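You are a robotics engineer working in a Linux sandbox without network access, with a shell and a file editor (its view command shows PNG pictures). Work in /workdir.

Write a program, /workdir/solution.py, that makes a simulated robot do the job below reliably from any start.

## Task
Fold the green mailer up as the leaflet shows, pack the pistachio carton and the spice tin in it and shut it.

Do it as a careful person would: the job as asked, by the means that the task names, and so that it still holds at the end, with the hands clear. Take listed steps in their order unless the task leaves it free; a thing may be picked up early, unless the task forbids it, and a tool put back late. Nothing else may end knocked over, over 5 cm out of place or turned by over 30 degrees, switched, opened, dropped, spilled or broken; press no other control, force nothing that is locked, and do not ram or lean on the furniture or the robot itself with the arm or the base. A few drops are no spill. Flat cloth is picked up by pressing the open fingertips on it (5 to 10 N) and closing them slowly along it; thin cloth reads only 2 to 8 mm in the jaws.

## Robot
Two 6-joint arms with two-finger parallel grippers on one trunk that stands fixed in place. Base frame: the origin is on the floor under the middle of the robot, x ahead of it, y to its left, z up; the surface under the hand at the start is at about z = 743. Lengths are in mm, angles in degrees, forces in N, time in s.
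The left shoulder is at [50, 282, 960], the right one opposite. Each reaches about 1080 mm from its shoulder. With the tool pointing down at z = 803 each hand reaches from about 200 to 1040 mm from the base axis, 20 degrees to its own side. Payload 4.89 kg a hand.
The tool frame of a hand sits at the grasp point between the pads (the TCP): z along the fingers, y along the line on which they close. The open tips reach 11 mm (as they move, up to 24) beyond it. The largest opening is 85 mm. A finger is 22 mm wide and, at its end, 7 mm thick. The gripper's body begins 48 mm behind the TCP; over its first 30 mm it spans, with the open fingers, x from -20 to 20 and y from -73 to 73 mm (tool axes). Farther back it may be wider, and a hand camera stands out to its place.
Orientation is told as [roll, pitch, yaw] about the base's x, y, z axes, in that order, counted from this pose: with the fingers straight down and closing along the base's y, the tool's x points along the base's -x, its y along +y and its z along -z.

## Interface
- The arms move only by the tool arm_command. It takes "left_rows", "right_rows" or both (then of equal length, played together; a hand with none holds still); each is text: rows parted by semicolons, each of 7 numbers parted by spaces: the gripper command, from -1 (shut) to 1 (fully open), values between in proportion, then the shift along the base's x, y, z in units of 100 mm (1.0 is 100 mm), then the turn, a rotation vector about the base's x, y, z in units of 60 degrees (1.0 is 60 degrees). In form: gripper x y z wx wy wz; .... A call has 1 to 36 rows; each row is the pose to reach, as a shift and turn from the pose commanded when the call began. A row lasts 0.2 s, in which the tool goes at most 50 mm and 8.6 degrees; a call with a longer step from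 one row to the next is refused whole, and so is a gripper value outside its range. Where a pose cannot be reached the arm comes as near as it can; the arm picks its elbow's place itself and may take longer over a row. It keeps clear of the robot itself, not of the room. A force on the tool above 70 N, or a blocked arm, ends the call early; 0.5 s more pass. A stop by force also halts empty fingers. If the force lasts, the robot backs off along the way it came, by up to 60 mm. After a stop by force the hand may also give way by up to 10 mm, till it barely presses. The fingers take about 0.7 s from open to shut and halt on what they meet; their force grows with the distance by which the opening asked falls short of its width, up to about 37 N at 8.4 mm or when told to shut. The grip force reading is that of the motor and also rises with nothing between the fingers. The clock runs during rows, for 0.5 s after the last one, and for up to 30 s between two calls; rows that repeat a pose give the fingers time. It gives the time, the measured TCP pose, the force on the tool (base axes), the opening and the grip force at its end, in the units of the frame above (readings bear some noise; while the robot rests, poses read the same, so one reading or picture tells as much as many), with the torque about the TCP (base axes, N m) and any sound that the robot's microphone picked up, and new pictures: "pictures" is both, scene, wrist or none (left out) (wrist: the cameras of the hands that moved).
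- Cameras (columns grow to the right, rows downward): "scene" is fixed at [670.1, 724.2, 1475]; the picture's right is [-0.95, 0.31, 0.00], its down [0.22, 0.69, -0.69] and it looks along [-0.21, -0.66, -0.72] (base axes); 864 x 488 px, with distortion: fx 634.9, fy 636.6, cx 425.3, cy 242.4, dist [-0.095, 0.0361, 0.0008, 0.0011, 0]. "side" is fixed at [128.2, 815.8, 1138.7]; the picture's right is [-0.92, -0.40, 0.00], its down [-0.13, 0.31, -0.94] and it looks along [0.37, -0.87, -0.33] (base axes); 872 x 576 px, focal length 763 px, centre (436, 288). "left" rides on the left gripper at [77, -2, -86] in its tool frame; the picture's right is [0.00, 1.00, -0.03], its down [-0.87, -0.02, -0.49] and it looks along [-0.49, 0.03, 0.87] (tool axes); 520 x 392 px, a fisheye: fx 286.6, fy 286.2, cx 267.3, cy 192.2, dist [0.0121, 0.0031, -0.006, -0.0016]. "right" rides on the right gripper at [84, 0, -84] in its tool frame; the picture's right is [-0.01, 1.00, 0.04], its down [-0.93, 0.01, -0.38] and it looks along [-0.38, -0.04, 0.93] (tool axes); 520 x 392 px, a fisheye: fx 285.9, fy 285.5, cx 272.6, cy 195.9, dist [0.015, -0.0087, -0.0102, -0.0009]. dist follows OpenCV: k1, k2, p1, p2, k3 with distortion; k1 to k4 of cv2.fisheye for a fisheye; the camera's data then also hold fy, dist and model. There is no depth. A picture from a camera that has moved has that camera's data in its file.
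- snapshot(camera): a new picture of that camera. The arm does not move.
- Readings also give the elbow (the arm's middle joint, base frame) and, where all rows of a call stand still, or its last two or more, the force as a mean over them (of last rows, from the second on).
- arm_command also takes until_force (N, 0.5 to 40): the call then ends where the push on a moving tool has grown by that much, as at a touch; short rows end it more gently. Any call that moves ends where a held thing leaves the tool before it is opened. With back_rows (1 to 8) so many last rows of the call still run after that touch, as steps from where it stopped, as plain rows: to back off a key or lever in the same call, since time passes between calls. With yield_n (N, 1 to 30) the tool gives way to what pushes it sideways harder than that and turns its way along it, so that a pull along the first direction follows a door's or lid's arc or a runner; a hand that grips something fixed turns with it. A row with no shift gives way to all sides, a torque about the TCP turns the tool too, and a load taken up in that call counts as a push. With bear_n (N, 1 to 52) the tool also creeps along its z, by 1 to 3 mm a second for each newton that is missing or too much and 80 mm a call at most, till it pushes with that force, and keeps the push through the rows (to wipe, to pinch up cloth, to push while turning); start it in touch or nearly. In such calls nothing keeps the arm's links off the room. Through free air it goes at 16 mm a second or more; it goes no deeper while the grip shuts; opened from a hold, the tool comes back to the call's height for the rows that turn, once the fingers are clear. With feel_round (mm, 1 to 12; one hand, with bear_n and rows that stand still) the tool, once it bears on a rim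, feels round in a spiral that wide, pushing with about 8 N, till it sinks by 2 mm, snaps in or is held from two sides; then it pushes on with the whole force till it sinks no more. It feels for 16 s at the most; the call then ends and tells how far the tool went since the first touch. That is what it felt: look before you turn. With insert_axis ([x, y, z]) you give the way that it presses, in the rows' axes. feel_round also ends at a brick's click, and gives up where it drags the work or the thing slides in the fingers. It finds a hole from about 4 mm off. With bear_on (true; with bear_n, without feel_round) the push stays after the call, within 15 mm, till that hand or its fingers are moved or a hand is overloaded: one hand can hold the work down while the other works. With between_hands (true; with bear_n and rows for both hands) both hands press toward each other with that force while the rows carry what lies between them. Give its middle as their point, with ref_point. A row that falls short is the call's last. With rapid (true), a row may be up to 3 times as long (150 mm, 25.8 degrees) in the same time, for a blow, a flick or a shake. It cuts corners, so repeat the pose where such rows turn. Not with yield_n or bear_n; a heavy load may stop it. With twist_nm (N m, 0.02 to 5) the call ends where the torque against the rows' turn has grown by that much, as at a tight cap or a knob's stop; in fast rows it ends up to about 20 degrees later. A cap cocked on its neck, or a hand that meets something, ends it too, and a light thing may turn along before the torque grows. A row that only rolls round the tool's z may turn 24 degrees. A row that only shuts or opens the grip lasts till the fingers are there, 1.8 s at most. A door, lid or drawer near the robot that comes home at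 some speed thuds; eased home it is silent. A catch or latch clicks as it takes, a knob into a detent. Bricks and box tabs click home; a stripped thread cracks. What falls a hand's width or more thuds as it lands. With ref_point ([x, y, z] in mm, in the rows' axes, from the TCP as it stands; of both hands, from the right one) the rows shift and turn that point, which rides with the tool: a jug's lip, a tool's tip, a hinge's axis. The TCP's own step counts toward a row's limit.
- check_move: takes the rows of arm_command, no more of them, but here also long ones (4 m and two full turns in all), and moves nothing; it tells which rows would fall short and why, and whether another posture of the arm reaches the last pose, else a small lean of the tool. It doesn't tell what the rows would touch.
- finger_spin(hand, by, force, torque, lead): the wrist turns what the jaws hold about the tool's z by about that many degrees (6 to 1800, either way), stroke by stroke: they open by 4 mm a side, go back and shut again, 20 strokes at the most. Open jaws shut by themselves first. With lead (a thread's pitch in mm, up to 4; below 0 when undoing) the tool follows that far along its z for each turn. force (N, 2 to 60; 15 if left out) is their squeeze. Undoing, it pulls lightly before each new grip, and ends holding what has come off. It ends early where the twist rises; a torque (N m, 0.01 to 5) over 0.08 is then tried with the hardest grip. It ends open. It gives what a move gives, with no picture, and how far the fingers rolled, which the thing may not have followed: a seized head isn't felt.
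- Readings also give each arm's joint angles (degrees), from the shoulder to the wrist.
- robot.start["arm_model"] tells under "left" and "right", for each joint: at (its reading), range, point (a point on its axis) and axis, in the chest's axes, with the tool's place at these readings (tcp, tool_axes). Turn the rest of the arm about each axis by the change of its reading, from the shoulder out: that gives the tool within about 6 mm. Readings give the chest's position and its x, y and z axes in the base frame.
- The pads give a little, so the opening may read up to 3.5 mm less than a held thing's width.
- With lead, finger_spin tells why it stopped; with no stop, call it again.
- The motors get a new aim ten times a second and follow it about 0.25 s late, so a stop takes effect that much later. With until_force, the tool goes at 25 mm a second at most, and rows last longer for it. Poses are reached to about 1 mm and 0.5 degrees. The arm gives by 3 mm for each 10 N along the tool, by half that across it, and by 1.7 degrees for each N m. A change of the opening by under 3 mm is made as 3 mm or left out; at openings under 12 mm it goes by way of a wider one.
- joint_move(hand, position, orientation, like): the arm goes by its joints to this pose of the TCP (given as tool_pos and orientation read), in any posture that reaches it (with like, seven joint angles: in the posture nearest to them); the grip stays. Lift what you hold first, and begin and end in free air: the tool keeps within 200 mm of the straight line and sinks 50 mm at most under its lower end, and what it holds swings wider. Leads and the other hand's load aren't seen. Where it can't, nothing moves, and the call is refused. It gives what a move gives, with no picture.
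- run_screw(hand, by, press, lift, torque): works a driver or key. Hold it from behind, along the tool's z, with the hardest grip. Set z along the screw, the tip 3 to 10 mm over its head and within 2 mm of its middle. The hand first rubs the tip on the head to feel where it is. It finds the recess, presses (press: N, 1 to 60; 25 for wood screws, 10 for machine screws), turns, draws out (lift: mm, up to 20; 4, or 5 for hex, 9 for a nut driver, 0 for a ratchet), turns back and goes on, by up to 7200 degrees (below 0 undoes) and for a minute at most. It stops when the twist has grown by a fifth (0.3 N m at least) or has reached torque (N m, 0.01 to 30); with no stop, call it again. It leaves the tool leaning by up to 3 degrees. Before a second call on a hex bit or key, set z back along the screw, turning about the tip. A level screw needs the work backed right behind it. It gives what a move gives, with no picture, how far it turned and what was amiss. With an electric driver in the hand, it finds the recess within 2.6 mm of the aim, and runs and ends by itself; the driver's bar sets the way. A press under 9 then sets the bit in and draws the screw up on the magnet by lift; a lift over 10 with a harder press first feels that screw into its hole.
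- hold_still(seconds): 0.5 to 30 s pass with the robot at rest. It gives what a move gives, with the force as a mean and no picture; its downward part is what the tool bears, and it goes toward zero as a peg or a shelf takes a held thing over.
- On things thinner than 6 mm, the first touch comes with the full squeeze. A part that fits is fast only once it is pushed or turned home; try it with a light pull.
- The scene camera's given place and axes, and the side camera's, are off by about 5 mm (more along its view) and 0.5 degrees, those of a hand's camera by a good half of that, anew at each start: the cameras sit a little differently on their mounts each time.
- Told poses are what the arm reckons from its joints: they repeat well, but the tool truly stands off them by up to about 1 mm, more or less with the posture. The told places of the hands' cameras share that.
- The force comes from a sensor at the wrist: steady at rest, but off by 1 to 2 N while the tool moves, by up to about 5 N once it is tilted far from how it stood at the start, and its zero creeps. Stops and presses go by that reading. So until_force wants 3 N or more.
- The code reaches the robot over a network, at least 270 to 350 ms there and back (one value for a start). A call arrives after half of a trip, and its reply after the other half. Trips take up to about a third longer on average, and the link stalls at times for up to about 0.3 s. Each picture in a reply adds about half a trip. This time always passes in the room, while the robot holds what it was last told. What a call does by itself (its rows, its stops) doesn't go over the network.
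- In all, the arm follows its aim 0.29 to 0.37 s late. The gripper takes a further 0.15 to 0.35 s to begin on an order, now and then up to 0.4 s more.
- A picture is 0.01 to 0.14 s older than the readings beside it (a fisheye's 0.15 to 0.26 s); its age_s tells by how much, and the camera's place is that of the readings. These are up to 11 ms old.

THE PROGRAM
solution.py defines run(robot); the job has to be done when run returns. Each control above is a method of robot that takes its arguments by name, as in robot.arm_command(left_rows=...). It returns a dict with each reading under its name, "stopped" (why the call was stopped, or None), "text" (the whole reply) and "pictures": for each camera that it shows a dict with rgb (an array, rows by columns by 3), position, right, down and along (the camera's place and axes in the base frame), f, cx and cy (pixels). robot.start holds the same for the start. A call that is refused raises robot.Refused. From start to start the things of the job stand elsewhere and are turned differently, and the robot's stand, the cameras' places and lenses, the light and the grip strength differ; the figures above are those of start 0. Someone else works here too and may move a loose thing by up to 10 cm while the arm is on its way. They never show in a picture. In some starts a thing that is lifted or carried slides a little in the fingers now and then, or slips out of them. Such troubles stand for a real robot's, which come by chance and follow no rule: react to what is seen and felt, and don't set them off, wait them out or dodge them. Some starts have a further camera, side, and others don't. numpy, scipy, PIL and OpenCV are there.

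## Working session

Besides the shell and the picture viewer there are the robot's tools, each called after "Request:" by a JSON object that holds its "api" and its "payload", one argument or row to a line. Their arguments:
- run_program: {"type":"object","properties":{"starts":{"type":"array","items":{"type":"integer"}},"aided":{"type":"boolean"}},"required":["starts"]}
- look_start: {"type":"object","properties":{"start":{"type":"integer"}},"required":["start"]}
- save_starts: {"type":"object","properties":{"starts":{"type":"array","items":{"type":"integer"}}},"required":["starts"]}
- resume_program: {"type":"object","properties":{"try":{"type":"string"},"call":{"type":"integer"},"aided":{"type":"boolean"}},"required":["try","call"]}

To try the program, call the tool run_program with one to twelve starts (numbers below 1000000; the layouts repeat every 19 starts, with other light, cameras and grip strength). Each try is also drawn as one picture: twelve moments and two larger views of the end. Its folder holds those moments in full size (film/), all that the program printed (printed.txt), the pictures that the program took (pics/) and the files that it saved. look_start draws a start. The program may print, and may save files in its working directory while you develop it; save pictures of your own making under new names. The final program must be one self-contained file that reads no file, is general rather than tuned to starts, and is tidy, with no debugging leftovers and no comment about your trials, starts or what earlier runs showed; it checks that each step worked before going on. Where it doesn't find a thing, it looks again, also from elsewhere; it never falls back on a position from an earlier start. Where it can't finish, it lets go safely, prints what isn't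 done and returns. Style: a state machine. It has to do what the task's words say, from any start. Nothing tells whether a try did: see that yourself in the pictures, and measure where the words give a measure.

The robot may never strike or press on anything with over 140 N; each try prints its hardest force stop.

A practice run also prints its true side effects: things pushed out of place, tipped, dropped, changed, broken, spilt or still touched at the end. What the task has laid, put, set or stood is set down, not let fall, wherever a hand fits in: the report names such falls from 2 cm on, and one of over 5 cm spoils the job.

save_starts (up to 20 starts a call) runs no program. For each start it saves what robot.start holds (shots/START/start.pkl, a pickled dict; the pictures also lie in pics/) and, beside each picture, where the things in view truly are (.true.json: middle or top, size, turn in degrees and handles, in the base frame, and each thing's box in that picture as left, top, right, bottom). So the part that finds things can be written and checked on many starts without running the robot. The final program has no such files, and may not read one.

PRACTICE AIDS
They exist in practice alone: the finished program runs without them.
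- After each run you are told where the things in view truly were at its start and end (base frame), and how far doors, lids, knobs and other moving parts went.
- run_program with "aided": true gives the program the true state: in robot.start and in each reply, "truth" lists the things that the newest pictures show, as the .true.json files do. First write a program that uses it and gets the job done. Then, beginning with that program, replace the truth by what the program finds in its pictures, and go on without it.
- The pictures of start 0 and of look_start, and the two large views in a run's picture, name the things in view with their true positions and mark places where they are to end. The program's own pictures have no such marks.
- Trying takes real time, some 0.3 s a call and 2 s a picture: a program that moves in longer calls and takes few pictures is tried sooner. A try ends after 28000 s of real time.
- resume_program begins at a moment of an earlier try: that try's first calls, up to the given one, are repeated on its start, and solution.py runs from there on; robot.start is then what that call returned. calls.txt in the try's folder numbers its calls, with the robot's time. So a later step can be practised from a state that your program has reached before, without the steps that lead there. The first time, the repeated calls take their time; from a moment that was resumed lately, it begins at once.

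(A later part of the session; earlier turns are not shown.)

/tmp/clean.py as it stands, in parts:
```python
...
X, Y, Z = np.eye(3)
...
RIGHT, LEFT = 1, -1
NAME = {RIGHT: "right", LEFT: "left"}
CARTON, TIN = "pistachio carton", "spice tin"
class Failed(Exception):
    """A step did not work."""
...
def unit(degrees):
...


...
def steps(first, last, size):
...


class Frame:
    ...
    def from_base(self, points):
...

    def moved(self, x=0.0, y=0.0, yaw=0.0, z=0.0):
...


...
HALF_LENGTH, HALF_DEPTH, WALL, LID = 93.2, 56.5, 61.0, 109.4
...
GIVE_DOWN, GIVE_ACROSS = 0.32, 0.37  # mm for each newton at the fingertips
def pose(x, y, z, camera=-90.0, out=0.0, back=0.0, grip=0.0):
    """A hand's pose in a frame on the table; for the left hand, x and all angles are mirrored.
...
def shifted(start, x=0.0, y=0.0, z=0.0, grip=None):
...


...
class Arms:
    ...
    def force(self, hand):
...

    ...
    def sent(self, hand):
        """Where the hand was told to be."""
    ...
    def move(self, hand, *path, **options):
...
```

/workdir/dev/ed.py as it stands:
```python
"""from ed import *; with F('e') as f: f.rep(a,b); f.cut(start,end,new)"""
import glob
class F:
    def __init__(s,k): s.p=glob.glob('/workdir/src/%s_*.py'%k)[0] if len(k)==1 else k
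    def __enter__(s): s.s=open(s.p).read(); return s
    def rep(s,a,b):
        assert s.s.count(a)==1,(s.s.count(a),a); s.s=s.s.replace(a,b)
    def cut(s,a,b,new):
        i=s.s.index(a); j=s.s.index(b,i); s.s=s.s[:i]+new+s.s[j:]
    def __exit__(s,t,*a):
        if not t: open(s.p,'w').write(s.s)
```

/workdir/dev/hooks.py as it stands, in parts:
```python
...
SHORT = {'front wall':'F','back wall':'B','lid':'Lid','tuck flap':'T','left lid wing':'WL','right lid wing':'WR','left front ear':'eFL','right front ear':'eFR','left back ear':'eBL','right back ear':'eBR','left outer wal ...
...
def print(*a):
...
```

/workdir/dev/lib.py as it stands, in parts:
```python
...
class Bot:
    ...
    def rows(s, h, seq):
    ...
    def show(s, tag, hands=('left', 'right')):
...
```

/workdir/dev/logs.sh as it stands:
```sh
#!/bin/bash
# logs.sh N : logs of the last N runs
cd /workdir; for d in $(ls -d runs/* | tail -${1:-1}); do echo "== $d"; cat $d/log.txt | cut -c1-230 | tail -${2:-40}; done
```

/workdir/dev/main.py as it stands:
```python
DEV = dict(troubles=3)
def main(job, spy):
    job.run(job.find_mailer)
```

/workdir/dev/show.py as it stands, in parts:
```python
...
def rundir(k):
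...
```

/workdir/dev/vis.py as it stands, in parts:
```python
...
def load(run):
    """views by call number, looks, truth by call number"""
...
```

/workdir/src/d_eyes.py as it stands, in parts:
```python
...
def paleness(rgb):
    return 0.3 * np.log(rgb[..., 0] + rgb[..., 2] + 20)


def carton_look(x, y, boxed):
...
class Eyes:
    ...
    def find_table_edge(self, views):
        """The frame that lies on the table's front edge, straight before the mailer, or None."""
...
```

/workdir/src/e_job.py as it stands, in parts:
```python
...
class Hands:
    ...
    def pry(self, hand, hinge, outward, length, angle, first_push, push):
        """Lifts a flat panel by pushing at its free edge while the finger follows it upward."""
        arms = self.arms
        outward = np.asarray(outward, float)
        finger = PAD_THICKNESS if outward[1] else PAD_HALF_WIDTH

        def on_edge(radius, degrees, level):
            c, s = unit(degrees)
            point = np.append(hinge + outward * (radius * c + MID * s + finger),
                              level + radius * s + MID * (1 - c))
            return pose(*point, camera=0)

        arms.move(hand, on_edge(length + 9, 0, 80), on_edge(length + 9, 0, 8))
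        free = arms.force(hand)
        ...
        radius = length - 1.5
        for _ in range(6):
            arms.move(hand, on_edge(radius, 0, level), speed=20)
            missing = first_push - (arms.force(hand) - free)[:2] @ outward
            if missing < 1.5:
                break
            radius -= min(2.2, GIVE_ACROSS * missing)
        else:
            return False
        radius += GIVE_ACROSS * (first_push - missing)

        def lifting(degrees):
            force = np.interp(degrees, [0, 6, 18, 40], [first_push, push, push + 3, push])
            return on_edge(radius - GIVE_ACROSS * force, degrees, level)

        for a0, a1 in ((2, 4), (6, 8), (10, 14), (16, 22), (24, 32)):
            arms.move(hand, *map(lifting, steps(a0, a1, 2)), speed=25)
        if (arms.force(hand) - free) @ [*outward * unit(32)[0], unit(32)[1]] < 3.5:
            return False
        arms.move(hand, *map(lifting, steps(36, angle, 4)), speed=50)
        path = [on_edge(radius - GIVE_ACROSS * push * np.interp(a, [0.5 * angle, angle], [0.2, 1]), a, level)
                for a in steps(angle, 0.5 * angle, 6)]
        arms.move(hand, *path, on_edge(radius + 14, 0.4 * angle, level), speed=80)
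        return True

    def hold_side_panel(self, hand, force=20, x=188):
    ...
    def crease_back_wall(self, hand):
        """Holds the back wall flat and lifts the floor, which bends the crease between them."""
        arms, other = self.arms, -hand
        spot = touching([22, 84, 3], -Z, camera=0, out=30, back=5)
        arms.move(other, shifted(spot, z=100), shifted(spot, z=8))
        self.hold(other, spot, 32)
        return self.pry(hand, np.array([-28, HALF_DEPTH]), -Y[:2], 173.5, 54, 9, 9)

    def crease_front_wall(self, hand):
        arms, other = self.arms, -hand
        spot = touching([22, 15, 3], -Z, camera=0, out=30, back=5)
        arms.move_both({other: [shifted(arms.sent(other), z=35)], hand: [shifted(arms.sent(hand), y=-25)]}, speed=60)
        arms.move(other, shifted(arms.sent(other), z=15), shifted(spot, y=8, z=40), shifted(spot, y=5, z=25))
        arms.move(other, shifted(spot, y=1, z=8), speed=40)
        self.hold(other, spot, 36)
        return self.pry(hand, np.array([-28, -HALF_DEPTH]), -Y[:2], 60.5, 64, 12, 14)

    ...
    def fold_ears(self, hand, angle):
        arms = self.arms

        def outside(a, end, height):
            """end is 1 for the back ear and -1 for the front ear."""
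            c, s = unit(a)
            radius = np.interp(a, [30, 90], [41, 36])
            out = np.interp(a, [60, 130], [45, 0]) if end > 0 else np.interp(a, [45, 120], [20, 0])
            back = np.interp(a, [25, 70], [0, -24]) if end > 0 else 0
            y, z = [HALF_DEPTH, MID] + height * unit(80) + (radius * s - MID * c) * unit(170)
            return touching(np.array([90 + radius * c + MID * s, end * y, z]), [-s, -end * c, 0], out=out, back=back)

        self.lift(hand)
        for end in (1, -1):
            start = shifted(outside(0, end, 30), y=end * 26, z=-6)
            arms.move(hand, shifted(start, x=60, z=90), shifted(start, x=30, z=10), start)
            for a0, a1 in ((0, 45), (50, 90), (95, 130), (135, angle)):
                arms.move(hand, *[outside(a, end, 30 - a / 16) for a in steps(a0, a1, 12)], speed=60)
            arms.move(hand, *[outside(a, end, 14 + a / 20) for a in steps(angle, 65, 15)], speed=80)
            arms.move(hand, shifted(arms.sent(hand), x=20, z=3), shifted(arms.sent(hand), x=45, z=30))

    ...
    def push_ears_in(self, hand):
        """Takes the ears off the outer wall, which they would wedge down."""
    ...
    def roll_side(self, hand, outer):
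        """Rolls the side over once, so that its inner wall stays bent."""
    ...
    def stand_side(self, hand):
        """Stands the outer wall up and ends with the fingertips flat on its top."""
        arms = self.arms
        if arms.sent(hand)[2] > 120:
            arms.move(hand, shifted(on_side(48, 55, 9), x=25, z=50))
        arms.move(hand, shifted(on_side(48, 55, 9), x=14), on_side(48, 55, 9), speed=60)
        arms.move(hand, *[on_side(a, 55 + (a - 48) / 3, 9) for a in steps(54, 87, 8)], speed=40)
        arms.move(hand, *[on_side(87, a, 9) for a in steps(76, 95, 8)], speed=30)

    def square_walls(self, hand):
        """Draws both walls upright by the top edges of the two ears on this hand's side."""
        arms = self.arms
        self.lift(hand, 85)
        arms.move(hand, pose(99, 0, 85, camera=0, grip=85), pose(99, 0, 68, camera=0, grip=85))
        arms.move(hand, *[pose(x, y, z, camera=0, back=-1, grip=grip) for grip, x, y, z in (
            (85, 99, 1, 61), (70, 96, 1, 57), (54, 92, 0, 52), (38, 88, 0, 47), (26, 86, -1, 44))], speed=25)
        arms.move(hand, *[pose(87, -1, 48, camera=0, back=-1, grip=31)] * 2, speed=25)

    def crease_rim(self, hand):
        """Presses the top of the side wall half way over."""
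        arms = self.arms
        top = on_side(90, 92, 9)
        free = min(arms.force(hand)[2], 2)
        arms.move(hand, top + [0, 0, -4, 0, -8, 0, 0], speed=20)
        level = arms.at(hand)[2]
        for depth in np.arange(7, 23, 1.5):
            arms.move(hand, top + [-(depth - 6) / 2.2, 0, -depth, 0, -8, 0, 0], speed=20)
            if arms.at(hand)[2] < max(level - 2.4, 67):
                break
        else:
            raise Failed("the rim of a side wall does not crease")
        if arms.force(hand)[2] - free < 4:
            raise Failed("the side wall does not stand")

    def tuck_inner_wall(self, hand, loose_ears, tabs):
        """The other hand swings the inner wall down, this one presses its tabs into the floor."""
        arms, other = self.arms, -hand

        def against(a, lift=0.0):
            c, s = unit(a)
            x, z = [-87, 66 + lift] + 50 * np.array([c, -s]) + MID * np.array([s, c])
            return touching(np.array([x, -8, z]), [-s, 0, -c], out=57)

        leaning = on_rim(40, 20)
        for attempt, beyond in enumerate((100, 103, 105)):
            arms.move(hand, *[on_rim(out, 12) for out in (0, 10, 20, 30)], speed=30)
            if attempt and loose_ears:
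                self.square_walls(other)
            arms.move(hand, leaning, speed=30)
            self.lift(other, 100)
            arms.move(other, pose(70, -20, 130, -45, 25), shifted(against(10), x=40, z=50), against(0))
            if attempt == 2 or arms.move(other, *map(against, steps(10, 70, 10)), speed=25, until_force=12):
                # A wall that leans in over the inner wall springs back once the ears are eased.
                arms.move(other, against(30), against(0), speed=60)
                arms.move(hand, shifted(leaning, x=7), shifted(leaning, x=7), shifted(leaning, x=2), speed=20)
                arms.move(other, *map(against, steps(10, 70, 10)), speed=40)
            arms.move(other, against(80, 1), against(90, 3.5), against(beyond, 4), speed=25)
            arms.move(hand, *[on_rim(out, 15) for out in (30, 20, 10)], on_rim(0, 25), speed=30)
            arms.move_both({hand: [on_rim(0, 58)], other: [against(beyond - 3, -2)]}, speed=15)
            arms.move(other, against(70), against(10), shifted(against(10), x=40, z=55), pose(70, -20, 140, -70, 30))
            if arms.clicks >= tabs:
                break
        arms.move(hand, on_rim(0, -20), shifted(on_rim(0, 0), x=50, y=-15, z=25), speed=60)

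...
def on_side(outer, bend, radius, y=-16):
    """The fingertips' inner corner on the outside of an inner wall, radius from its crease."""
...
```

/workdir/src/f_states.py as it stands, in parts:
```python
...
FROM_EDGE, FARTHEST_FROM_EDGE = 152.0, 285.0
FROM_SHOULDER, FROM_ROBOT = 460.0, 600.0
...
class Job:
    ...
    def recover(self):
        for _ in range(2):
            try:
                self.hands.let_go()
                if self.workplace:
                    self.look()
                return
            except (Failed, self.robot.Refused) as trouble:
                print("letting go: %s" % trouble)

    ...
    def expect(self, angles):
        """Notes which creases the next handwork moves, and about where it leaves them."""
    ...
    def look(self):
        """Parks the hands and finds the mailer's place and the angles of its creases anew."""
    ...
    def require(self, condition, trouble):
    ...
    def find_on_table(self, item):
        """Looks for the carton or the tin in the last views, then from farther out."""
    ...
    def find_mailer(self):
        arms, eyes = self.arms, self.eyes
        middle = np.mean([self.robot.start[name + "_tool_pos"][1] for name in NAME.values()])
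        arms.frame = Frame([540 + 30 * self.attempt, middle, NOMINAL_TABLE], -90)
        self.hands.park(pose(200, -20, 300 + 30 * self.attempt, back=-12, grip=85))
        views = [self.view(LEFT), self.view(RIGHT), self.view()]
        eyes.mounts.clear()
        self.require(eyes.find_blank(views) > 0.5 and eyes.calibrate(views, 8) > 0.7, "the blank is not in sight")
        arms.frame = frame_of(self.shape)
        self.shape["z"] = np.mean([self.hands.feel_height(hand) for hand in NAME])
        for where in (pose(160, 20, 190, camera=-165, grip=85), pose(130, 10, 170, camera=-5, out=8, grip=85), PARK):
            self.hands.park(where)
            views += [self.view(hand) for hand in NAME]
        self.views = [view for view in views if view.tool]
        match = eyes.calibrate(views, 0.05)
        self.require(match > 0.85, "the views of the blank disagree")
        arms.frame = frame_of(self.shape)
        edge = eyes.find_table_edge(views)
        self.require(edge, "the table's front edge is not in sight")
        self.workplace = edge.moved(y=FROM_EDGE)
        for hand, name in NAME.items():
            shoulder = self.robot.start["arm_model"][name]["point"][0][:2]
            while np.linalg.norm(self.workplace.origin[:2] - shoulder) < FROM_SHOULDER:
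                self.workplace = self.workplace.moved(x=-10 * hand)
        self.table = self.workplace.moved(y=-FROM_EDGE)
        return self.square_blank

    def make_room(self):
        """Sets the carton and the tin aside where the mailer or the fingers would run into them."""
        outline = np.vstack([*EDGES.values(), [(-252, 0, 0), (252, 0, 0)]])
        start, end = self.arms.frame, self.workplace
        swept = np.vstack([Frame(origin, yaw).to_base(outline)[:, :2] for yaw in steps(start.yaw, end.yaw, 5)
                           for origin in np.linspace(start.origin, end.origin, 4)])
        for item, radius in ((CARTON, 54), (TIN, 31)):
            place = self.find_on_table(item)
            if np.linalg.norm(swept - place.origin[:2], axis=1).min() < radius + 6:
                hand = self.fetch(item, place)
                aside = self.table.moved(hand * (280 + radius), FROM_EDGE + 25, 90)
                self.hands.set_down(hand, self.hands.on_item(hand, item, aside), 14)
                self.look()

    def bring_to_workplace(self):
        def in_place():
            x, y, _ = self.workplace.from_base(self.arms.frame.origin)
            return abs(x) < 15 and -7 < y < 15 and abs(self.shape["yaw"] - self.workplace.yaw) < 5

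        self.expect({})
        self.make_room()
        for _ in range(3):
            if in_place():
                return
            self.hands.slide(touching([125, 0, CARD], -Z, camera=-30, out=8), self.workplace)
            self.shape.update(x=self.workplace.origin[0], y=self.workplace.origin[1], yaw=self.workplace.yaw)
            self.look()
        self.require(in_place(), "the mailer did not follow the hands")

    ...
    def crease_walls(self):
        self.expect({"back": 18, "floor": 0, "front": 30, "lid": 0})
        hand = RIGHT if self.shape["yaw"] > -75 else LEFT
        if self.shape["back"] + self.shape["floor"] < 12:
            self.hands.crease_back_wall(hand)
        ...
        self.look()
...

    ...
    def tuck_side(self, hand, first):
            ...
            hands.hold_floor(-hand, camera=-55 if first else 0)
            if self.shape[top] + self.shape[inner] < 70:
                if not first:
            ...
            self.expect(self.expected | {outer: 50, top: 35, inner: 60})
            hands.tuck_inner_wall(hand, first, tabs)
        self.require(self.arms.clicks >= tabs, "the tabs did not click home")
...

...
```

```bash
cd /workdir && cat > dev/leanlog.py <<'EOF'
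import sys,pickle; sys.path.insert(0,'/workdir/dev'); import geo,show,numpy as np
from scipy.spatial.transform import Rotation
for k in sys.argv[1:]:
    rec=pickle.load(open(show.rundir(k)+'/rec.pkl','rb')); A={}; rows=[]; M=None
    for r in rec:
        T=r['truth']; rep=r['rep']; o,yaw=r['frame']; R=geo.rot(geo.Z,yaw)
        for n,kk in show.SHORT.items():
            if n in T: A[kk]=T[n]['now']
        if 'green mailer' in T: M=R.T@(np.array(T['green mailer']['centre'])-o)
        rows.append((r,dict(A),M,R))
    for i,(r,A,M,R) in enumerate(rows):
        if r['tag'].startswith('tuck_inner') and rows[i-1][0]['tag'].startswith('crease_rim'):
            h=r['hands'][0]; n='left' if h<0 else 'right'; s=n[0].upper(); line='%s %s %d'%(k,s,r['n'])
            for j in (-1,0,1,2,3,4):
                r,A,M,R=rows[i+j]; rep=r['rep']; Q=Rotation.from_euler('xyz',rep[n+'_orientation'],degrees=True).as_matrix()@np.diag([-1.,1,-1]); p=R.T@(np.array(rep[n+'_tool_pos'])+Q[:,2]*geo.ext(rep[n+'_grip_width'])-r['frame'][0]); F=R.T@rep[n+'_wrist_force']
                line+=' [%.0f,%.0f F%.0f,%.0f'%(p[0]*h,p[2],F[0]*h,F[2])+(' t%.0f i%.0f'%(A['t'+s],A['i'+s]) if j in(-1,1) else '')+(' o%.0f M%.0f'%(A['o'+s],M[0]*h) if j>1 else '')+']'
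            print(line)
EOF
python3 dev/leanlog.py 49/{2,5,9,16,17,18} 48/{3,6,7,10,11,13,15}
```

```text
49/2 L 257 [90,67 F-1,17 t59 i61] [86,68 F4,11] [86,69 F10,22 t55 i49] [86,69 F8,23 o90 M1] [86,69 F9,24 o90 M-0] [86,69 F9,22 o90 M-0]
49/2 R 291 [90,68 F-1,15 t54 i64] [86,69 F4,10] [86,70 F7,17 t53 i49] [85,69 F6,19 o90 M-1] [85,69 F5,19 o90 M-1] [84,69 F5,18 o90 M-1]
49/5 L 269 [91,67 F-0,17 t61 i60] [85,67 F4,12] [86,69 F8,18 t55 i49] [86,69 F9,18 o90 M-1] [86,69 F8,18 o90 M-1] [85,68 F8,17 o90 M-2]
49/5 R 303 [90,64 F2,13 t85 i50] [86,68 F6,12] [86,69 F9,23 t63 i48] [86,69 F9,25 o90 M0] [83,60 F2,0 o59 M-47] [83,60 F2,0 o59 M-47]
49/5 R 345 [93,66 F5,5 t57 i61] [84,68 F1,11] [85,70 F6,22 t56 i61] [85,70 F5,24 o60 M0] [84,70 F4,24 o60 M0] [84,70 F4,24 o60 M0]
49/5 R 388 [93,65 F2,5 t57 i61] [85,68 F3,11] [86,70 F7,22 t55 i63] [85,70 F6,23 o59 M1] [85,70 F4,23 o59 M1] [85,70 F5,23 o60 M1]
49/9 L 282 [90,66 F0,17 t58 i60] [85,68 F4,11] [85,70 F8,21 t54 i48] [85,70 F8,21 o90 M0] [85,70 F8,21 o90 M0] [85,69 F6,20 o90 M-1]
49/9 R 315 [90,68 F0,17 t51 i66] [85,69 F4,10] [86,70 F6,21 t54 i50] [86,70 F6,22 o90 M-0] [86,70 F5,22 o90 M-0] [86,69 F5,20 o90 M-0]
49/16 L 271 [90,68 F0,17 t48 i67] [84,69 F2,11] [85,70 F5,18 t52 i49] [84,70 F5,18 o90 M-1] [84,70 F4,18 o91 M-1] [84,70 F4,18 o90 M-1]
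49/16 R 305 [90,68 F-0,18 t40 i74] [85,69 F4,13] [86,69 F6,21 t52 i48] [86,69 F6,21 o90 M-1] [86,69 F6,22 o90 M-1] [85,69 F6,22 o90 M-1]
49/17 L 274 [89,67 F0,17 t56 i62] [85,69 F4,11] [85,70 F6,18 t52 i48] [85,70 F6,18 o90 M-0] [85,70 F6,19 o90 M-0] [85,70 F6,18 o90 M-0]
49/17 R 308 [90,64 F1,13 t87 i49] [85,68 F3,9] [86,69 F5,18 t60 i48] [85,67 F2,14 o90 M-5] [85,67 F1,14 o90 M-5] [85,66 F1,13 o90 M-5]
49/18 L 262 [91,69 F1,17 t41 i73] [85,69 F2,13] [85,70 F5,18 t53 i49] [85,70 F5,19 o90 M0] [85,70 F5,19 o90 M0] [85,70 F4,19 o90 M0]
49/18 R 295 [91,68 F-1,19 t47 i69] [85,68 F4,12] [86,69 F6,19 t52 i49] [86,69 F6,20 o90 M-1] [86,69 F5,22 o90 M-1] [86,68 F7,21 o90 M-1]
48/3 L 281 [90,67 F-0,16 t58 i60] [85,68 F4,12] [86,70 F7,20 t54 i48] [86,70 F7,20 o90 M-1] [86,70 F6,20 o90 M-1] [86,69 F5,20 o90 M-1]
48/3 R 314 [90,68 F-1,16 t48 i66] [86,68 F2,11] [87,69 F8,19 t53 i49] [85,69 F5,20 o90 M-0] [85,69 F5,21 o90 M-1] [85,69 F4,20 o90 M-1]
48/6 L 252 [90,68 F-0,18 t44 i70] [85,69 F1,9] [85,70 F3,17 t52 i48] [85,70 F4,17 o90 M-2] [85,70 F3,17 o90 M-2] [85,69 F3,17 o90 M-2]
48/6 R 286 [90,66 F-0,16 t65 i55] [85,69 F4,11] [86,70 F9,22 t54 i48] [86,70 F7,21 o90 M0] [86,70 F6,22 o90 M0] [86,69 F7,21 o90 M0]
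48/7 L 258 [89,67 F-0,16 t64 i57] [84,68 F4,9] [85,69 F9,18 t58 i48] [85,69 F9,19 o90 M-1] [85,69 F8,18 o90 M-1] [85,69 F8,18 o90 M-1]
48/7 R 293 [90,67 F-1,16 t64 i56] [85,69 F4,10] [86,69 F8,21 t55 i48] [86,69 F8,23 o90 M1] [86,69 F6,24 o90 M-0] [86,69 F6,22 o90 M-0]
48/10 L 229 [91,66 F-0,16 t68 i54] [85,68 F4,15] [86,69 F8,24 t55 i50] [86,69 F8,23 o90 M-0] [86,69 F9,24 o90 M-0] [85,69 F8,23 o90 M-0]
48/10 R 263 [89,67 F-1,16 t63 i57] [85,68 F5,10] [86,69 F10,17 t54 i49] [84,69 F5,18 o90 M-3] [84,69 F5,16 o90 M-3] [84,68 F6,16 o90 M-3]
48/11 L 251 [90,68 F0,17 t44 i70] [85,69 F3,13] [85,70 F7,23 t52 i49] [85,70 F7,23 o90 M0] [85,70 F6,23 o90 M0] [85,70 F6,21 o90 M0]
48/11 R 284 [90,68 F-1,16 t57 i61] [85,69 F6,10] [86,70 F11,22 t54 i49] [84,69 F6,22 o90 M-3] [84,69 F6,22 o90 M-3] [84,69 F6,19 o90 M-3]
48/13 L 252 [90,67 F-1,16 t67 i54] [85,69 F3,11] [86,70 F8,19 t56 i48] [86,70 F8,19 o90 M0] [85,70 F7,20 o90 M-1] [85,70 F5,18 o90 M-1]
48/13 R 286 [89,68 F-1,18 t43 i72] [85,68 F3,11] [85,69 F6,19 t51 i48] [85,69 F5,20 o90 M-1] [85,69 F4,19 o90 M-1] [85,68 F4,19 o90 M-1]
48/15 L 266 [90,68 F-1,17 t52 i67] [84,69 F2,10] [84,70 F6,16 t54 i51] [85,70 F6,16 o90 M-2] [84,70 F5,16 o90 M-2] [84,70 F4,16 o90 M-2]
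48/15 R 300 [90,66 F0,15 t62 i59] [86,69 F5,12] [87,70 F6,25 t55 i49] [87,70 F7,26 o90 M1] [87,70 F6,26 o90 M1] [86,70 F5,25 o90 M1]
```

```bash
cd /workdir && cat > dev/rimlog.py <<'EOF'
import sys,pickle; sys.path.insert(0,'/workdir/dev'); import geo,show,numpy as np
from scipy.spatial.transform import Rotation
for k in sys.argv[1:]:
    rec=pickle.load(open(show.rundir(k)+'/rec.pkl','rb')); A={}; line=''
    for r in rec:
        T=r['truth']; rep=r['rep']; o,yaw=r['frame']; R=geo.rot(geo.Z,yaw)
        for n,kk in show.SHORT.items():
            if n in T: A[kk]=T[n]['now']
        if r['tag'].startswith('crease_rim'):
            h=r['hands'][0]; n='left' if h<0 else 'right'; s=n[0].upper()
            Q=Rotation.from_euler('xyz',rep[n+'_orientation'],degrees=True).as_matrix()@np.diag([-1.,1,-1]); p=R.T@(np.array(rep[n+'_tool_pos'])+Q[:,2]*geo.ext(rep[n+'_grip_width'])-o); F=R.T@rep[n+'_wrist_force']
            if not line: z0=p[2]; line='%s %s %.1f'%(k,s,z0)
            line+=' [%.1f F%.0f t%.0f]'%(z0-p[2],F[2],A['t'+s])
        elif line: print(line); line=''
EOF
python3 dev/rimlog.py 49/{2,5,9,16,17,18} 48/{3,6,7,10}
```

```text
49/2 L 70.8 [0.0 F11 t14] [0.4 F16 t17] [1.4 F17 t29] [3.7 F17 t59]
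49/2 R 71.0 [0.0 F9 t13] [0.5 F14 t15] [0.7 F17 t16] [2.2 F16 t39] [3.5 F15 t54]
49/5 L 70.6 [0.0 F14 t14] [0.4 F18 t18] [1.5 F19 t33] [3.6 F17 t61]
49/5 R 70.7 [0.0 F10 t14] [0.5 F16 t16] [0.5 F20 t18] [2.3 F19 t40] [6.3 F13 t85]
49/5 R 66.8 [0.0 F0 t57] [1.5 F3 t57]
49/5 R 66.7 [0.0 F1 t57] [1.0 F5 t57]
49/5 R 66.7 [0.0 F0 t56] [1.3 F5 t57]
49/9 L 70.0 [0.0 F10 t12] [0.3 F16 t15] [0.6 F19 t16] [1.9 F18 t36] [3.6 F17 t58]
49/9 R 71.3 [0.0 F11 t14] [0.5 F17 t16] [1.3 F19 t26] [3.2 F17 t51]
49/16 L 71.2 [0.0 F11 t13] [0.5 F17 t16] [1.5 F18 t29] [2.8 F17 t48]
49/16 R 70.4 [0.0 F7 t9] [0.1 F13 t12] [0.4 F18 t14] [0.8 F20 t18] [2.5 F18 t40]
49/17 L 70.9 [0.0 F10 t12] [0.5 F16 t15] [1.0 F18 t20] [2.2 F17 t38] [3.5 F17 t56]
49/17 R 70.9 [0.0 F11 t11] [0.4 F18 t13] [0.8 F21 t18] [2.1 F21 t35] [6.4 F13 t87]
49/18 L 71.1 [0.0 F10 t14] [0.4 F15 t16] [0.6 F18 t22] [2.5 F17 t41]
49/18 R 70.7 [0.0 F11 t13] [0.3 F16 t15] [0.9 F20 t23] [2.6 F19 t47]
48/3 L 71.1 [0.0 F11 t14] [0.8 F17 t18] [2.0 F16 t36] [3.7 F16 t58]
48/3 R 70.8 [0.0 F10 t14] [0.4 F15 t17] [1.1 F17 t25] [2.7 F16 t48]
48/6 L 70.8 [0.0 F9 t10] [0.4 F13 t12] [0.7 F19 t14] [1.3 F19 t27] [2.8 F18 t44]
48/6 R 70.6 [0.0 F9 t13] [0.4 F13 t15] [0.7 F18 t18] [2.1 F17 t34] [4.4 F16 t65]
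48/7 L 70.6 [0.0 F11 t14] [0.1 F15 t17] [0.3 F18 t18] [2.1 F18 t40] [4.0 F16 t64]
48/7 R 70.7 [0.0 F11 t14] [0.4 F16 t14] [0.8 F18 t19] [1.5 F19 t28] [4.2 F16 t64]
48/10 L 70.6 [0.0 F12 t15] [0.6 F18 t24] [2.0 F18 t41] [4.4 F16 t68]
48/10 R 70.9 [0.0 F10 t13] [0.4 F15 t16] [0.6 F18 t20] [2.1 F17 t39] [4.1 F16 t63]
```

```bash
cd /workdir && python3 - <<'EOF'
import sys; sys.path.insert(0,'dev')
from ed import *
with F('e') as f:
    f.rep('''        """Lifts a flat panel by pushing at its free edge while the finger follows it upward."""
''','''        """Lifts a flat panel by pushing at its free edge while the finger follows it upward.

        Returns the highest angle at which the finger still felt the panel.
        """
''')
    f.cut("        for a0, a1 in ((2, 4), (6, 8)", "        path = [on_edge(radius - GIVE", '''        def felt(degrees):
            c, s = unit(degrees)
            return (arms.force(hand) - free) @ [*outward * c, s]

        for a0, a1 in ((2, 4), (6, 8), (10, 14), (16, 22), (24, 32)):
            arms.move(hand, *map(lifting, steps(a0, a1, 2)), speed=25)
            radius -= GIVE_ACROSS * np.clip(8.5 - felt(a1), 0, 5)
        if felt(32) < 2.5:
            return 0
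        arms.move(hand, *map(lifting, steps(34, angle, 4)), speed=50)
        reached = angle if felt(angle) > 2.5 else 32
''')
    f.rep('''0.4 * angle, level), speed=80)
        return True
''','''0.4 * angle, level), speed=80)
        return reached
''')
    f.rep('''        else:
            return False
        radius +=''','''        else:
            return 0
        radius +=''')
    f.rep('''        return self.pry(hand, np.array([-28, HALF_DEPTH]), -Y[:2], 173.5, 54, 9, 9)
''','''        if self.pry(hand, np.array([-28, HALF_DEPTH]), -Y[:2], 173.5, 54, 9, 9) < 54:
            raise Failed("the blank slipped off the finger")
''')
    f.rep("        return self.pry(hand, np.array([-28, -HALF_DEPTH])", "        self.pry(hand, np.array([-28, -HALF_DEPTH])")
    f.rep('''            arms.move(hand, shifted(start, x=60, z=90), shifted(start, x=30, z=10), start)
''','''            arms.move(hand, start + [55, 0, 90, 0, -0.3 * start[4], 0, 0], start + [30, 0, 10, 0, -6, 0, 0], start)
''')
    f.rep("np.arange(7, 23, 1.5):", "np.arange(7, 23, 1.1):")
    f.rep("max(level - 2.4, 67)", "max(level - 1.9, 67)")
    f.rep('''    def square_walls(self, hand):''','''    def stand_creased_side(self, hand):
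        """Stands up an outer wall whose rim is creased already, and slides the fingertips onto that rim."""
        arms, start = self.arms, on_side(55, 0, -14)
        arms.move(hand, shifted(start, x=15, z=90), start)
        arms.move(hand, *[on_side(a, 0, -14) for a in steps(60, 88, 7)], speed=40)
        climb = ((105, 58), (101, 63), (95, 65), (89, 64.5), (86, 64.5))
        arms.move(hand, *[pose(x, -16, z, camera=0, out=25) for x, z in climb], speed=20)

    def square_walls(self, hand):''')
    f.rep('''        if arms.sent(hand)[2] > 120:
            arms.move(hand, shifted(on_side(48, 55, 9), x=25, z=50))
''','')
    f.rep('''            if attempt == 2 or arms.move(other''','''            if arms.force(hand)[2] < 7:
                raise Failed("the hand slipped off the rim")
            if attempt == 2 or arms.move(other''')
with F('f') as f:
    f.cut('''        self.expect({"back": 18, "floor": 0, "front": 30''', '''        self.look()''', '''        self.expect({"back": 18, "floor": 0, "front": self.shape["front"], "lid": 0})
        hand = RIGHT if self.shape["yaw"] > -75 else LEFT
        if self.shape["back"] + self.shape["floor"] < 12:
            self.hands.crease_back_wall(hand)
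        if self.shape["front"] < 10:
            self.expect(self.expected | {"front": 30})
            self.hands.crease_front_wall(hand)
''')
    f.cut('''            if self.shape[top] + self.shape[inner] < 70:''', '''            hands.tuck_inner_wall''', '''            creased = self.shape[top] + self.shape[inner] > 72
            if creased:
                hands.stand_creased_side(hand)
            else:
                if not first:
                    hands.push_ears_in(hand)
                hands.roll_side(hand, np.clip(self.shape[outer], 28, 45))
                hands.stand_side(hand)
            if first:
                hands.square_walls(-hand)
            if not creased:
                hands.crease_rim(hand)
            self.expect(self.expected | {outer: 50, top: 40, inner: 55})
''')
    f.cut('''        self.workplace = edge.moved(y=FROM_EDGE)''', '''    def make_room''', '''        self.table = edge
        return self.choose_workplace

    def choose_workplace(self):
        """Picks a place near the front edge, between the carton and the tin and clear of the shoulders."""
        self.expect({})
        middle = np.mean([self.table.from_base(self.find_on_table(item).origin)[0] for item in (CARTON, TIN)])
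        self.workplace = self.table.moved(np.clip(middle + 15, -70, 0), FROM_EDGE)
        for hand, name in NAME.items():
            shoulder = self.robot.start["arm_model"][name]["point"][0][:2]
            while np.linalg.norm(self.workplace.origin[:2] - shoulder) < FROM_SHOULDER:
                self.workplace = self.workplace.moved(x=-10 * hand)
        self.table = self.workplace.moved(y=-FROM_EDGE)
        return self.square_blank

''')
    f.rep('''        edge = eyes.find_table_edge(views)
        self.require(edge, "the table's front edge is not in sight")
        self.table = edge
''','''        self.table = eyes.find_table_edge(views)
        self.require(self.table, "the table's front edge is not in sight")
''')
    f.rep('''        self.expect({})
        middle = np.mean([self.table''','''        middle = np.mean([self.table''')
EOF
python3 dev/res.py 49/5 320 'job.tuck_right_side()' 0 && ./mk
```

```text
resume /workdir/runs/049_start5 call 320
```

Request:
{"api": "resume_program", "payload": {
  "try": "runs/049_start5",
  "call": 318,
  "aided": true
}}

```text
start 5: the program ran to its end; ended at 787 s after 20 calls; force stops 1, the hardest at 79 N; side effects: none; picture: runs/050_start5/film.png
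truly, at the start (base frame, mm): green mailer middle [651.0, -68.0, 738.0], turned -60.0 degrees; pistachio carton middle [579.0, 325.0, 745.0], turned -102.0 degrees; green mailer inside top [655.0, -66.0, 739.0], turned -60.0 degrees; spice tin middle [668.0, -313.0, 745.0], turned -85.0 degrees; green mailer left inner wall middle [555.0, 97.0, 738.0], turned to 0.0 degrees (shut 90.0, open 0.0); green mailer left wall top middle [572.0, 68.0, 738.0], turned to 0.0 degrees (shut 90.0, open 0.0); green mailer left back ear middle [667.0, 74.0, 738.0], turned to 0.0 degrees (shut 90.0, open 0.0); green mailer left lid wing middle [748.0, 109.0, 738.0], turned to 0.0 degrees (shut 90.0, open 0.0); green mailer left outer wall middle [589.0, 39.0, 738.0], turned to -0.0 degrees (shut 90.0, open 0.0); green mailer right front ear middle [635.0, -211.0, 738.0], turned to -0.0 degrees (shut 90.0, open 0.0); green mailer left front ear middle [519.0, -12.0, 738.0], turned to -0.0 degrees (shut 90.0, open 0.0); green mailer right inner wall middle [747.0, -234.0, 738.0], turned to 0.0 degrees (shut 90.0, open 0.0); green mailer right wall top middle [730.0, -205.0, 738.0], turned to 0.0 degrees (shut 90.0, open 0.0); green mailer back wall middle [726.0, -25.0, 738.0], turned to -0.0 degrees (shut 90.0, open 0.0); green mailer right outer wall middle [713.0, -176.0, 738.0], turned to -0.0 degrees (shut 90.0, open 0.0); green mailer lid middle [800.0, 18.0, 738.0], turned to -0.0 degrees (shut 90.0, open 0.0)
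truly, at the end (base frame, mm): green mailer middle [633.0, -29.0, 738.0], turned -85.0 degrees; pistachio carton middle [579.0, 325.0, 745.0], turned -102.0 degrees; green mailer inside top [637.0, -28.0, 739.0], turned -85.0 degrees; spice tin middle [713.0, -373.0, 745.0], turned -140.0 degrees; green mailer right lid wing middle [702.0, -127.0, 855.0], turned to -0.4 degrees (shut 90.0, open 0.0); green mailer left lid wing middle [682.0, 81.0, 855.0], turned to 0.0 degrees (shut 90.0, open 0.0); green mailer tuck flap middle [694.0, -23.0, 936.0], turned to 1.3 degrees (shut 90.0, open 0.0); green mailer right wall top middle [642.0, -119.0, 799.0], turned to 92.1 degrees (shut 90.0, open 0.0); green mailer left wall top middle [625.0, 61.0, 799.0], turned to 92.7 degrees (shut 90.0, open 0.0); green mailer right front ear middle [610.0, -121.0, 767.0], turned to 89.5 degrees (shut 90.0, open 0.0); green mailer right outer wall middle [642.0, -122.0, 769.0], turned to 89.5 degrees (shut 90.0, open 0.0); green mailer left front ear middle [593.0, 58.0, 767.0], turned to 89.5 degrees (shut 90.0, open 0.0); green mailer right inner wall middle [641.0, -115.0, 769.0], turned to 87.2 degrees (shut 90.0, open 0.0); green mailer left outer wall middle [624.0, 64.0, 769.0], turned to 89.5 degrees (shut 90.0, open 0.0); green mailer left inner wall middle [625.0, 57.0, 769.0], turned to 86.6 degrees (shut 90.0, open 0.0); green mailer lid middle [692.0, -23.0, 854.0], turned to -0.9 degrees (shut 90.0, open 0.0)
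truly, parts that move: green mailer left inner wall turns from 90 (shut) to 0 (open) degrees: 0 at the start, 0 to 109.4 on the way, 86.6 at the end; green mailer left wall top turns from 90 (shut) to 0 (open) degrees: 0 at the start, -0.2 to 93.9 on the way, 92.7 at the end; green mailer left back ear turns from 90 (shut) to 0 (open) degrees: 0 at the start, -1.2 to 138.5 on the way, 89.5 at the end; green mailer left lid wing turns from 90 (shut) to 0 (open) degrees: 0 at the start, 0 to 0 on the way, 0 at the end; green mailer left outer wall turns from 90 (shut) to 0 (open) degrees: -0 at the start, -0 to 94.4 on the way, 89.5 at the end; green mailer right front ear turns from 90 (shut) to 0 (open) degrees: -0 at the start, -2.3 to 142.1 on the way, 89.5 at the end; green mailer left front ear turns from 90 (shut) to 0 (open) degrees: -0 at the start, -2.3 to 141.7 on the way, 89.5 at the end; green mailer right inner wall turns from 90 (shut) to 0 (open) degrees: 0 at the start, 0 to 106.8 on the way, 87.2 at the end
```

```bash
cd /workdir && dev/logs.sh 1; ALL=1 python3 dev/show.py 50 1:22 | cut -c1-200
```

```text
== runs/050_start5
@0  m1.00 B=86 oR=58 tR=35 iR=59
@20  m1.00 err -0.2 0.3 0.3 y-0.1 T=5(1!) iL=90(87!)
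rss 148 cpu 1
1 hold_floor<tuck_side L(-25,-4,14 g0 F-1,0,0 ) F=88 B=88 eFL=90 eFR=85 eBL=90 eBR=85 oL=90 tL=93 iL=87 iR=51 M(-1,1,0,0)
2 hold<hold_floor L(-24,-3,6 g0 F-8,-6,19 pad-/floor:-0)  M(0,0,0,0)
3  L(-24,-3,6 g0 F-9,-8,27 pad-/floor:-0) 
4 stand_creased_side<tuck_side R(158,-16,32 g0 F1,0,1 ) oR=51 tR=46
5  R(106,-16,53 g0 F3,-2,0 pad-/oR:0) eFR=90 eBR=90 oR=90
6  R(88,-16,67 g0 F8,-1,4 pad+/oR:0 pad+/tR:0 pad+/iR:0) tR=65
7 tuck_inner_wall<tuck_side R(85,-15,68 g0 F5,-1,11 pad+/oR:-0 pad+/tR:-0 pad+/iR:-0) tR=62
8  R(86,-15,70 g0 F8,-3,19 pad+/oR:-1 pad+/tR:-1 pad+/iR:1) tR=60
9 lift<tuck_inner_wall L(-23,-4,100 g0 F-1,-1,0 )  M(0,1,0,0)
10 tuck_inner_wall<tuck_side L(37,-9,75 g0 F-3,0,0 )  M(-1,2,0,0)
11  L(67,-8,20 g0 F-5,0,0 pad-/iR:-1) iR=80 tR=79
12  L(85,-8,21 g0 F-19,-1,2 pad-/eFR:0 pad-/eBR:1 pad-/iR:-3) HANDS(15, 'pad+', 'foll-') iR=107 tR=73 M(0,1,0,0)
13  R(85,-15,65 g0 F4,-3,12 pad+/oR:1 pad+/tR:-1 pad+/iR:-1) HANDS(8, 'pad+', 'foll-') iR=99 tR=81 M(4,3,-1,0) heard: click, click
14  L(88,-8,14 g0 F-5,-2,0 pad-/eFR:1 pad-/iR:-1) R(85,-15,63 g0 F4,-10,33 pad+/oR:-0 pad+/tR:-1 pad+/iR:-0) HANDS(8, 'pad+', 'coupl-') B=89 iR=88 tR=93
15  L(-70,-20,140 g0 F-2,0,0 ) F=89
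16  R(135,-31,91 g0 F1,-1,0 ) 
17 park<look L(-185,-60,255 g85 F-3,0,0 ) R(185,-60,255 g85 F2,-1,0 ) 
18 settle<park 
```

```bash
cd /workdir && python3 dev/res.py 49/1 51 'job.expect({"back": 18, "floor": 0, "front": 0, "lid": 0}); job.recover(); job.crease_walls()' 0 && ./mk
```

```text
resume /workdir/runs/049_start1 call 51
```

Request:
{"api": "resume_program", "payload": {
  "try": "runs/049_start1",
  "call": 51,
  "aided": true
}}

```text
start 1: the program ran to its end; ended at 145 s after 17 calls; force stops 0; side effects: mailer back is still touched; mailer front is still touched; picture: runs/051_start1/film.png
truly, at the start (base frame, mm): green mailer middle [484.0, 28.0, 751.0], turned -85.0 degrees; pistachio carton middle [472.0, 373.0, 759.0], turned 35.0 degrees; green mailer inside top [488.0, 28.0, 753.0], turned -85.0 degrees; spice tin middle [543.0, -266.0, 758.0], turned -43.0 degrees; green mailer right inner wall middle [499.0, -163.0, 751.0], turned to 0.0 degrees (shut 90.0, open 0.0); green mailer right wall top middle [496.0, -130.0, 751.0], turned to 0.0 degrees (shut 90.0, open 0.0); green mailer right outer wall middle [494.0, -96.0, 751.0], turned to -0.0 degrees (shut 90.0, open 0.0); green mailer right back ear middle [578.0, -80.0, 751.0], turned to 0.0 degrees (shut 90.0, open 0.0); green mailer left lid wing middle [648.0, 145.0, 751.0], turned to 0.0 degrees (shut 90.0, open 0.0); mailer leaflet middle [883.0, 101.0, 882.0], turned -78.0 degrees; green mailer right front ear middle [408.0, -94.0, 751.0], turned to -0.0 degrees (shut 90.0, open 0.0); green mailer left back ear middle [560.0, 149.0, 751.0], turned to 0.0 degrees (shut 90.0, open 0.0); green mailer right lid wing middle [665.0, -63.0, 751.0],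 turned to 0.0 degrees (shut 90.0, open 0.0); green mailer left inner wall middle [469.0, 218.0, 751.0], turned to 0.0 degrees (shut 90.0, open 0.0); green mailer back wall middle [571.0, 35.0, 751.0], turned to -0.0 degrees (shut 90.0, open 0.0); green mailer left wall top middle [471.0, 185.0, 751.0], turned to 0.0 degrees (shut 90.0, open 0.0)
truly, at the end (base frame, mm): green mailer middle [450.0, 20.0, 784.0], turned -81.0 degrees; pistachio carton middle [472.0, 373.0, 759.0], turned 35.0 degrees; green mailer inside top [454.0, 21.0, 783.0], turned -81.0 degrees; spice tin middle [543.0, -266.0, 758.0], turned -43.0 degrees; green mailer back wall middle [526.0, 32.0, 751.0], turned to 34.6 degrees (shut 90.0, open 0.0); green mailer front wall middle [381.0, 9.0, 835.0], turned to 5.0 degrees (shut 90.0, open 0.0); green mailer right back ear middle [543.0, -82.0, 751.0], turned to 0.3 degrees (shut 90.0, open 0.0); green mailer lid middle [611.0, 45.0, 751.0], turned to 0.2 degrees (shut 90.0, open 0.0); green mailer right front ear middle [400.0, -104.0, 834.0], turned to 0.0 degrees (shut 90.0, open 0.0); green mailer right lid wing middle [627.0, -58.0, 751.0], turned to 0.2 degrees (shut 90.0, open 0.0); green mailer right outer wall middle [470.0, -102.0, 785.0], turned to 3.8 degrees (shut 90.0, open 0.0); green mailer right wall top middle [477.0, -135.0, 787.0], turned to 0.1 degrees (shut 90.0, open 0.0); green mailer left back ear middle [507.0, 145.0, 751.0], turned to 0.0 degrees (shut 90.0, open 0.0); green mailer left front ear middle [364.0, 123.0, 834.0], turned to 0.0 degrees (shut 90.0, open 0.0); green mailer left lid wing middle [595.0, 149.0, 751.0], turned to 0.0 degrees (shut 90.0, open 0.0); green mailer right inner wall middle [483.0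, -168.0, 789.0], turned to -0.0 degrees (shut 90.0, open 0.0)
truly, parts that move: green mailer right inner wall turns from 90 (shut) to 0 (open) degrees: 0 at the start, 0 to 0 on the way, -0 at the end; green mailer right wall top turns from 90 (shut) to 0 (open) degrees: 0 at the start, 0 to 0.1 on the way, 0.1 at the end; green mailer right outer wall turns from 90 (shut) to 0 (open) degrees: -0 at the start, -0 to 3.8 on the way, 3.8 at the end; green mailer right back ear turns from 90 (shut) to 0 (open) degrees: 0 at the start, 0 to 0.3 on the way, 0.3 at the end; green mailer left lid wing turns from 90 (shut) to 0 (open) degrees: 0 at the start, 0 to 0 on the way, 0 at the end; green mailer right front ear turns from 90 (shut) to 0 (open) degrees: -0 at the start, -0 to -0 on the way, 0 at the end; green mailer left back ear turns from 90 (shut) to 0 (open) degrees: 0 at the start, 0 to 0 on the way, 0 at the end; green mailer right lid wing turns from 90 (shut) to 0 (open) degrees: 0 at the start, 0 to 0.2 on the way, 0.2 at the end
```

```bash
cd /workdir && dev/logs.sh 1; ALL=1 python3 dev/show.py 51 1:42 | grep -v "park\|settle" | cut -c1-160
```

```text
== runs/051_start1
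@0  m1.00
@6  m0.99 err 0.3 -0.3 -0.3 y-0.0 tip=3? F=-1 B=2(5!) Lid=1?
Traceback (most recent call last):
  File "solution.py", line 1524, in run
    try: main(job, spy)
         ~~~~^^^^^^^^^^
  File "solution.py", line 1533, in main
    job.expect({"back": 18, "floor": 0, "front": 0, "lid": 0}); job.recover(); job.crease_walls()
                                                                               ~~~~~~~~~~~~~~~~^^
  File "solution.py", line 1304, in crease_walls
    self.hands.crease_back_wall(hand)
    ~~~~~~~~~~~~~~~~~~~~~~~~~~~^^^^^^
  File "solution.py", line 794, in crease_back_wall
    raise Failed("the blank slipped off the finger")
<run_path>.Failed: the blank slipped off the finger

rss 151 cpu 1
7 crease_back_wall<crease_walls R(22,84,16 g0 F-1,1,1 )  M(0,0,0,4)
8 hold<crease_back_wall R(21,84,8 g0 F7,-2,25 pad-/B:-3)  M(0,0,0,6)
9  R(21,84,8 g0 F7,-4,31 pad-/B:-3) 
10 pry<crease_back_wall L(28,-133,9 g0 F0,1,0 ) 
11  L(29,-131,0 g0 F-1,-2,7 pad+/table:0) 
12  L(28,-128,1 g0 F0,-16,2 pad+/table:0)  M(-1,2,0,6)
13  L(27,-126,12 g0 F-2,-5,0 ) B=10 oR=2 M(-1,3,0,10)
14  L(28,-124,24 g0 F-1,-7,0 ) B=14 M(-1,4,0,14)
15  L(28,-118,42 g0 F0,-4,0 ) F=2 B=19 M(-2,5,0,19)
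16  L(28,-109,64 g0 F-2,-2,0 ) F=4 B=26 oR=4 M(-1,8,0,26)
17  L(28,-95,90 g0 F-1,-3,-1 ) F=5 B=35 M(-1,12,0,35)
```

```bash
cd /workdir && python3 - <<'EOF'
import sys; sys.path.insert(0,'dev')
from ed import *
with F('e') as f:
    f.rep('''        if felt(32) < 2.5:
            return 0
        arms.move(hand, *map(lifting, steps(34, angle, 4)), speed=50)
        reached = angle if felt(angle) > 2.5 else 32
''','''        reached = 32 if felt(32) > 3 else 0
        arms.move(hand, *map(lifting, steps(34, angle, 4)), speed=50)
        reached = angle if felt(angle) > 3 else reached
''')
EOF
./full 4
```

```text
(no output)
```

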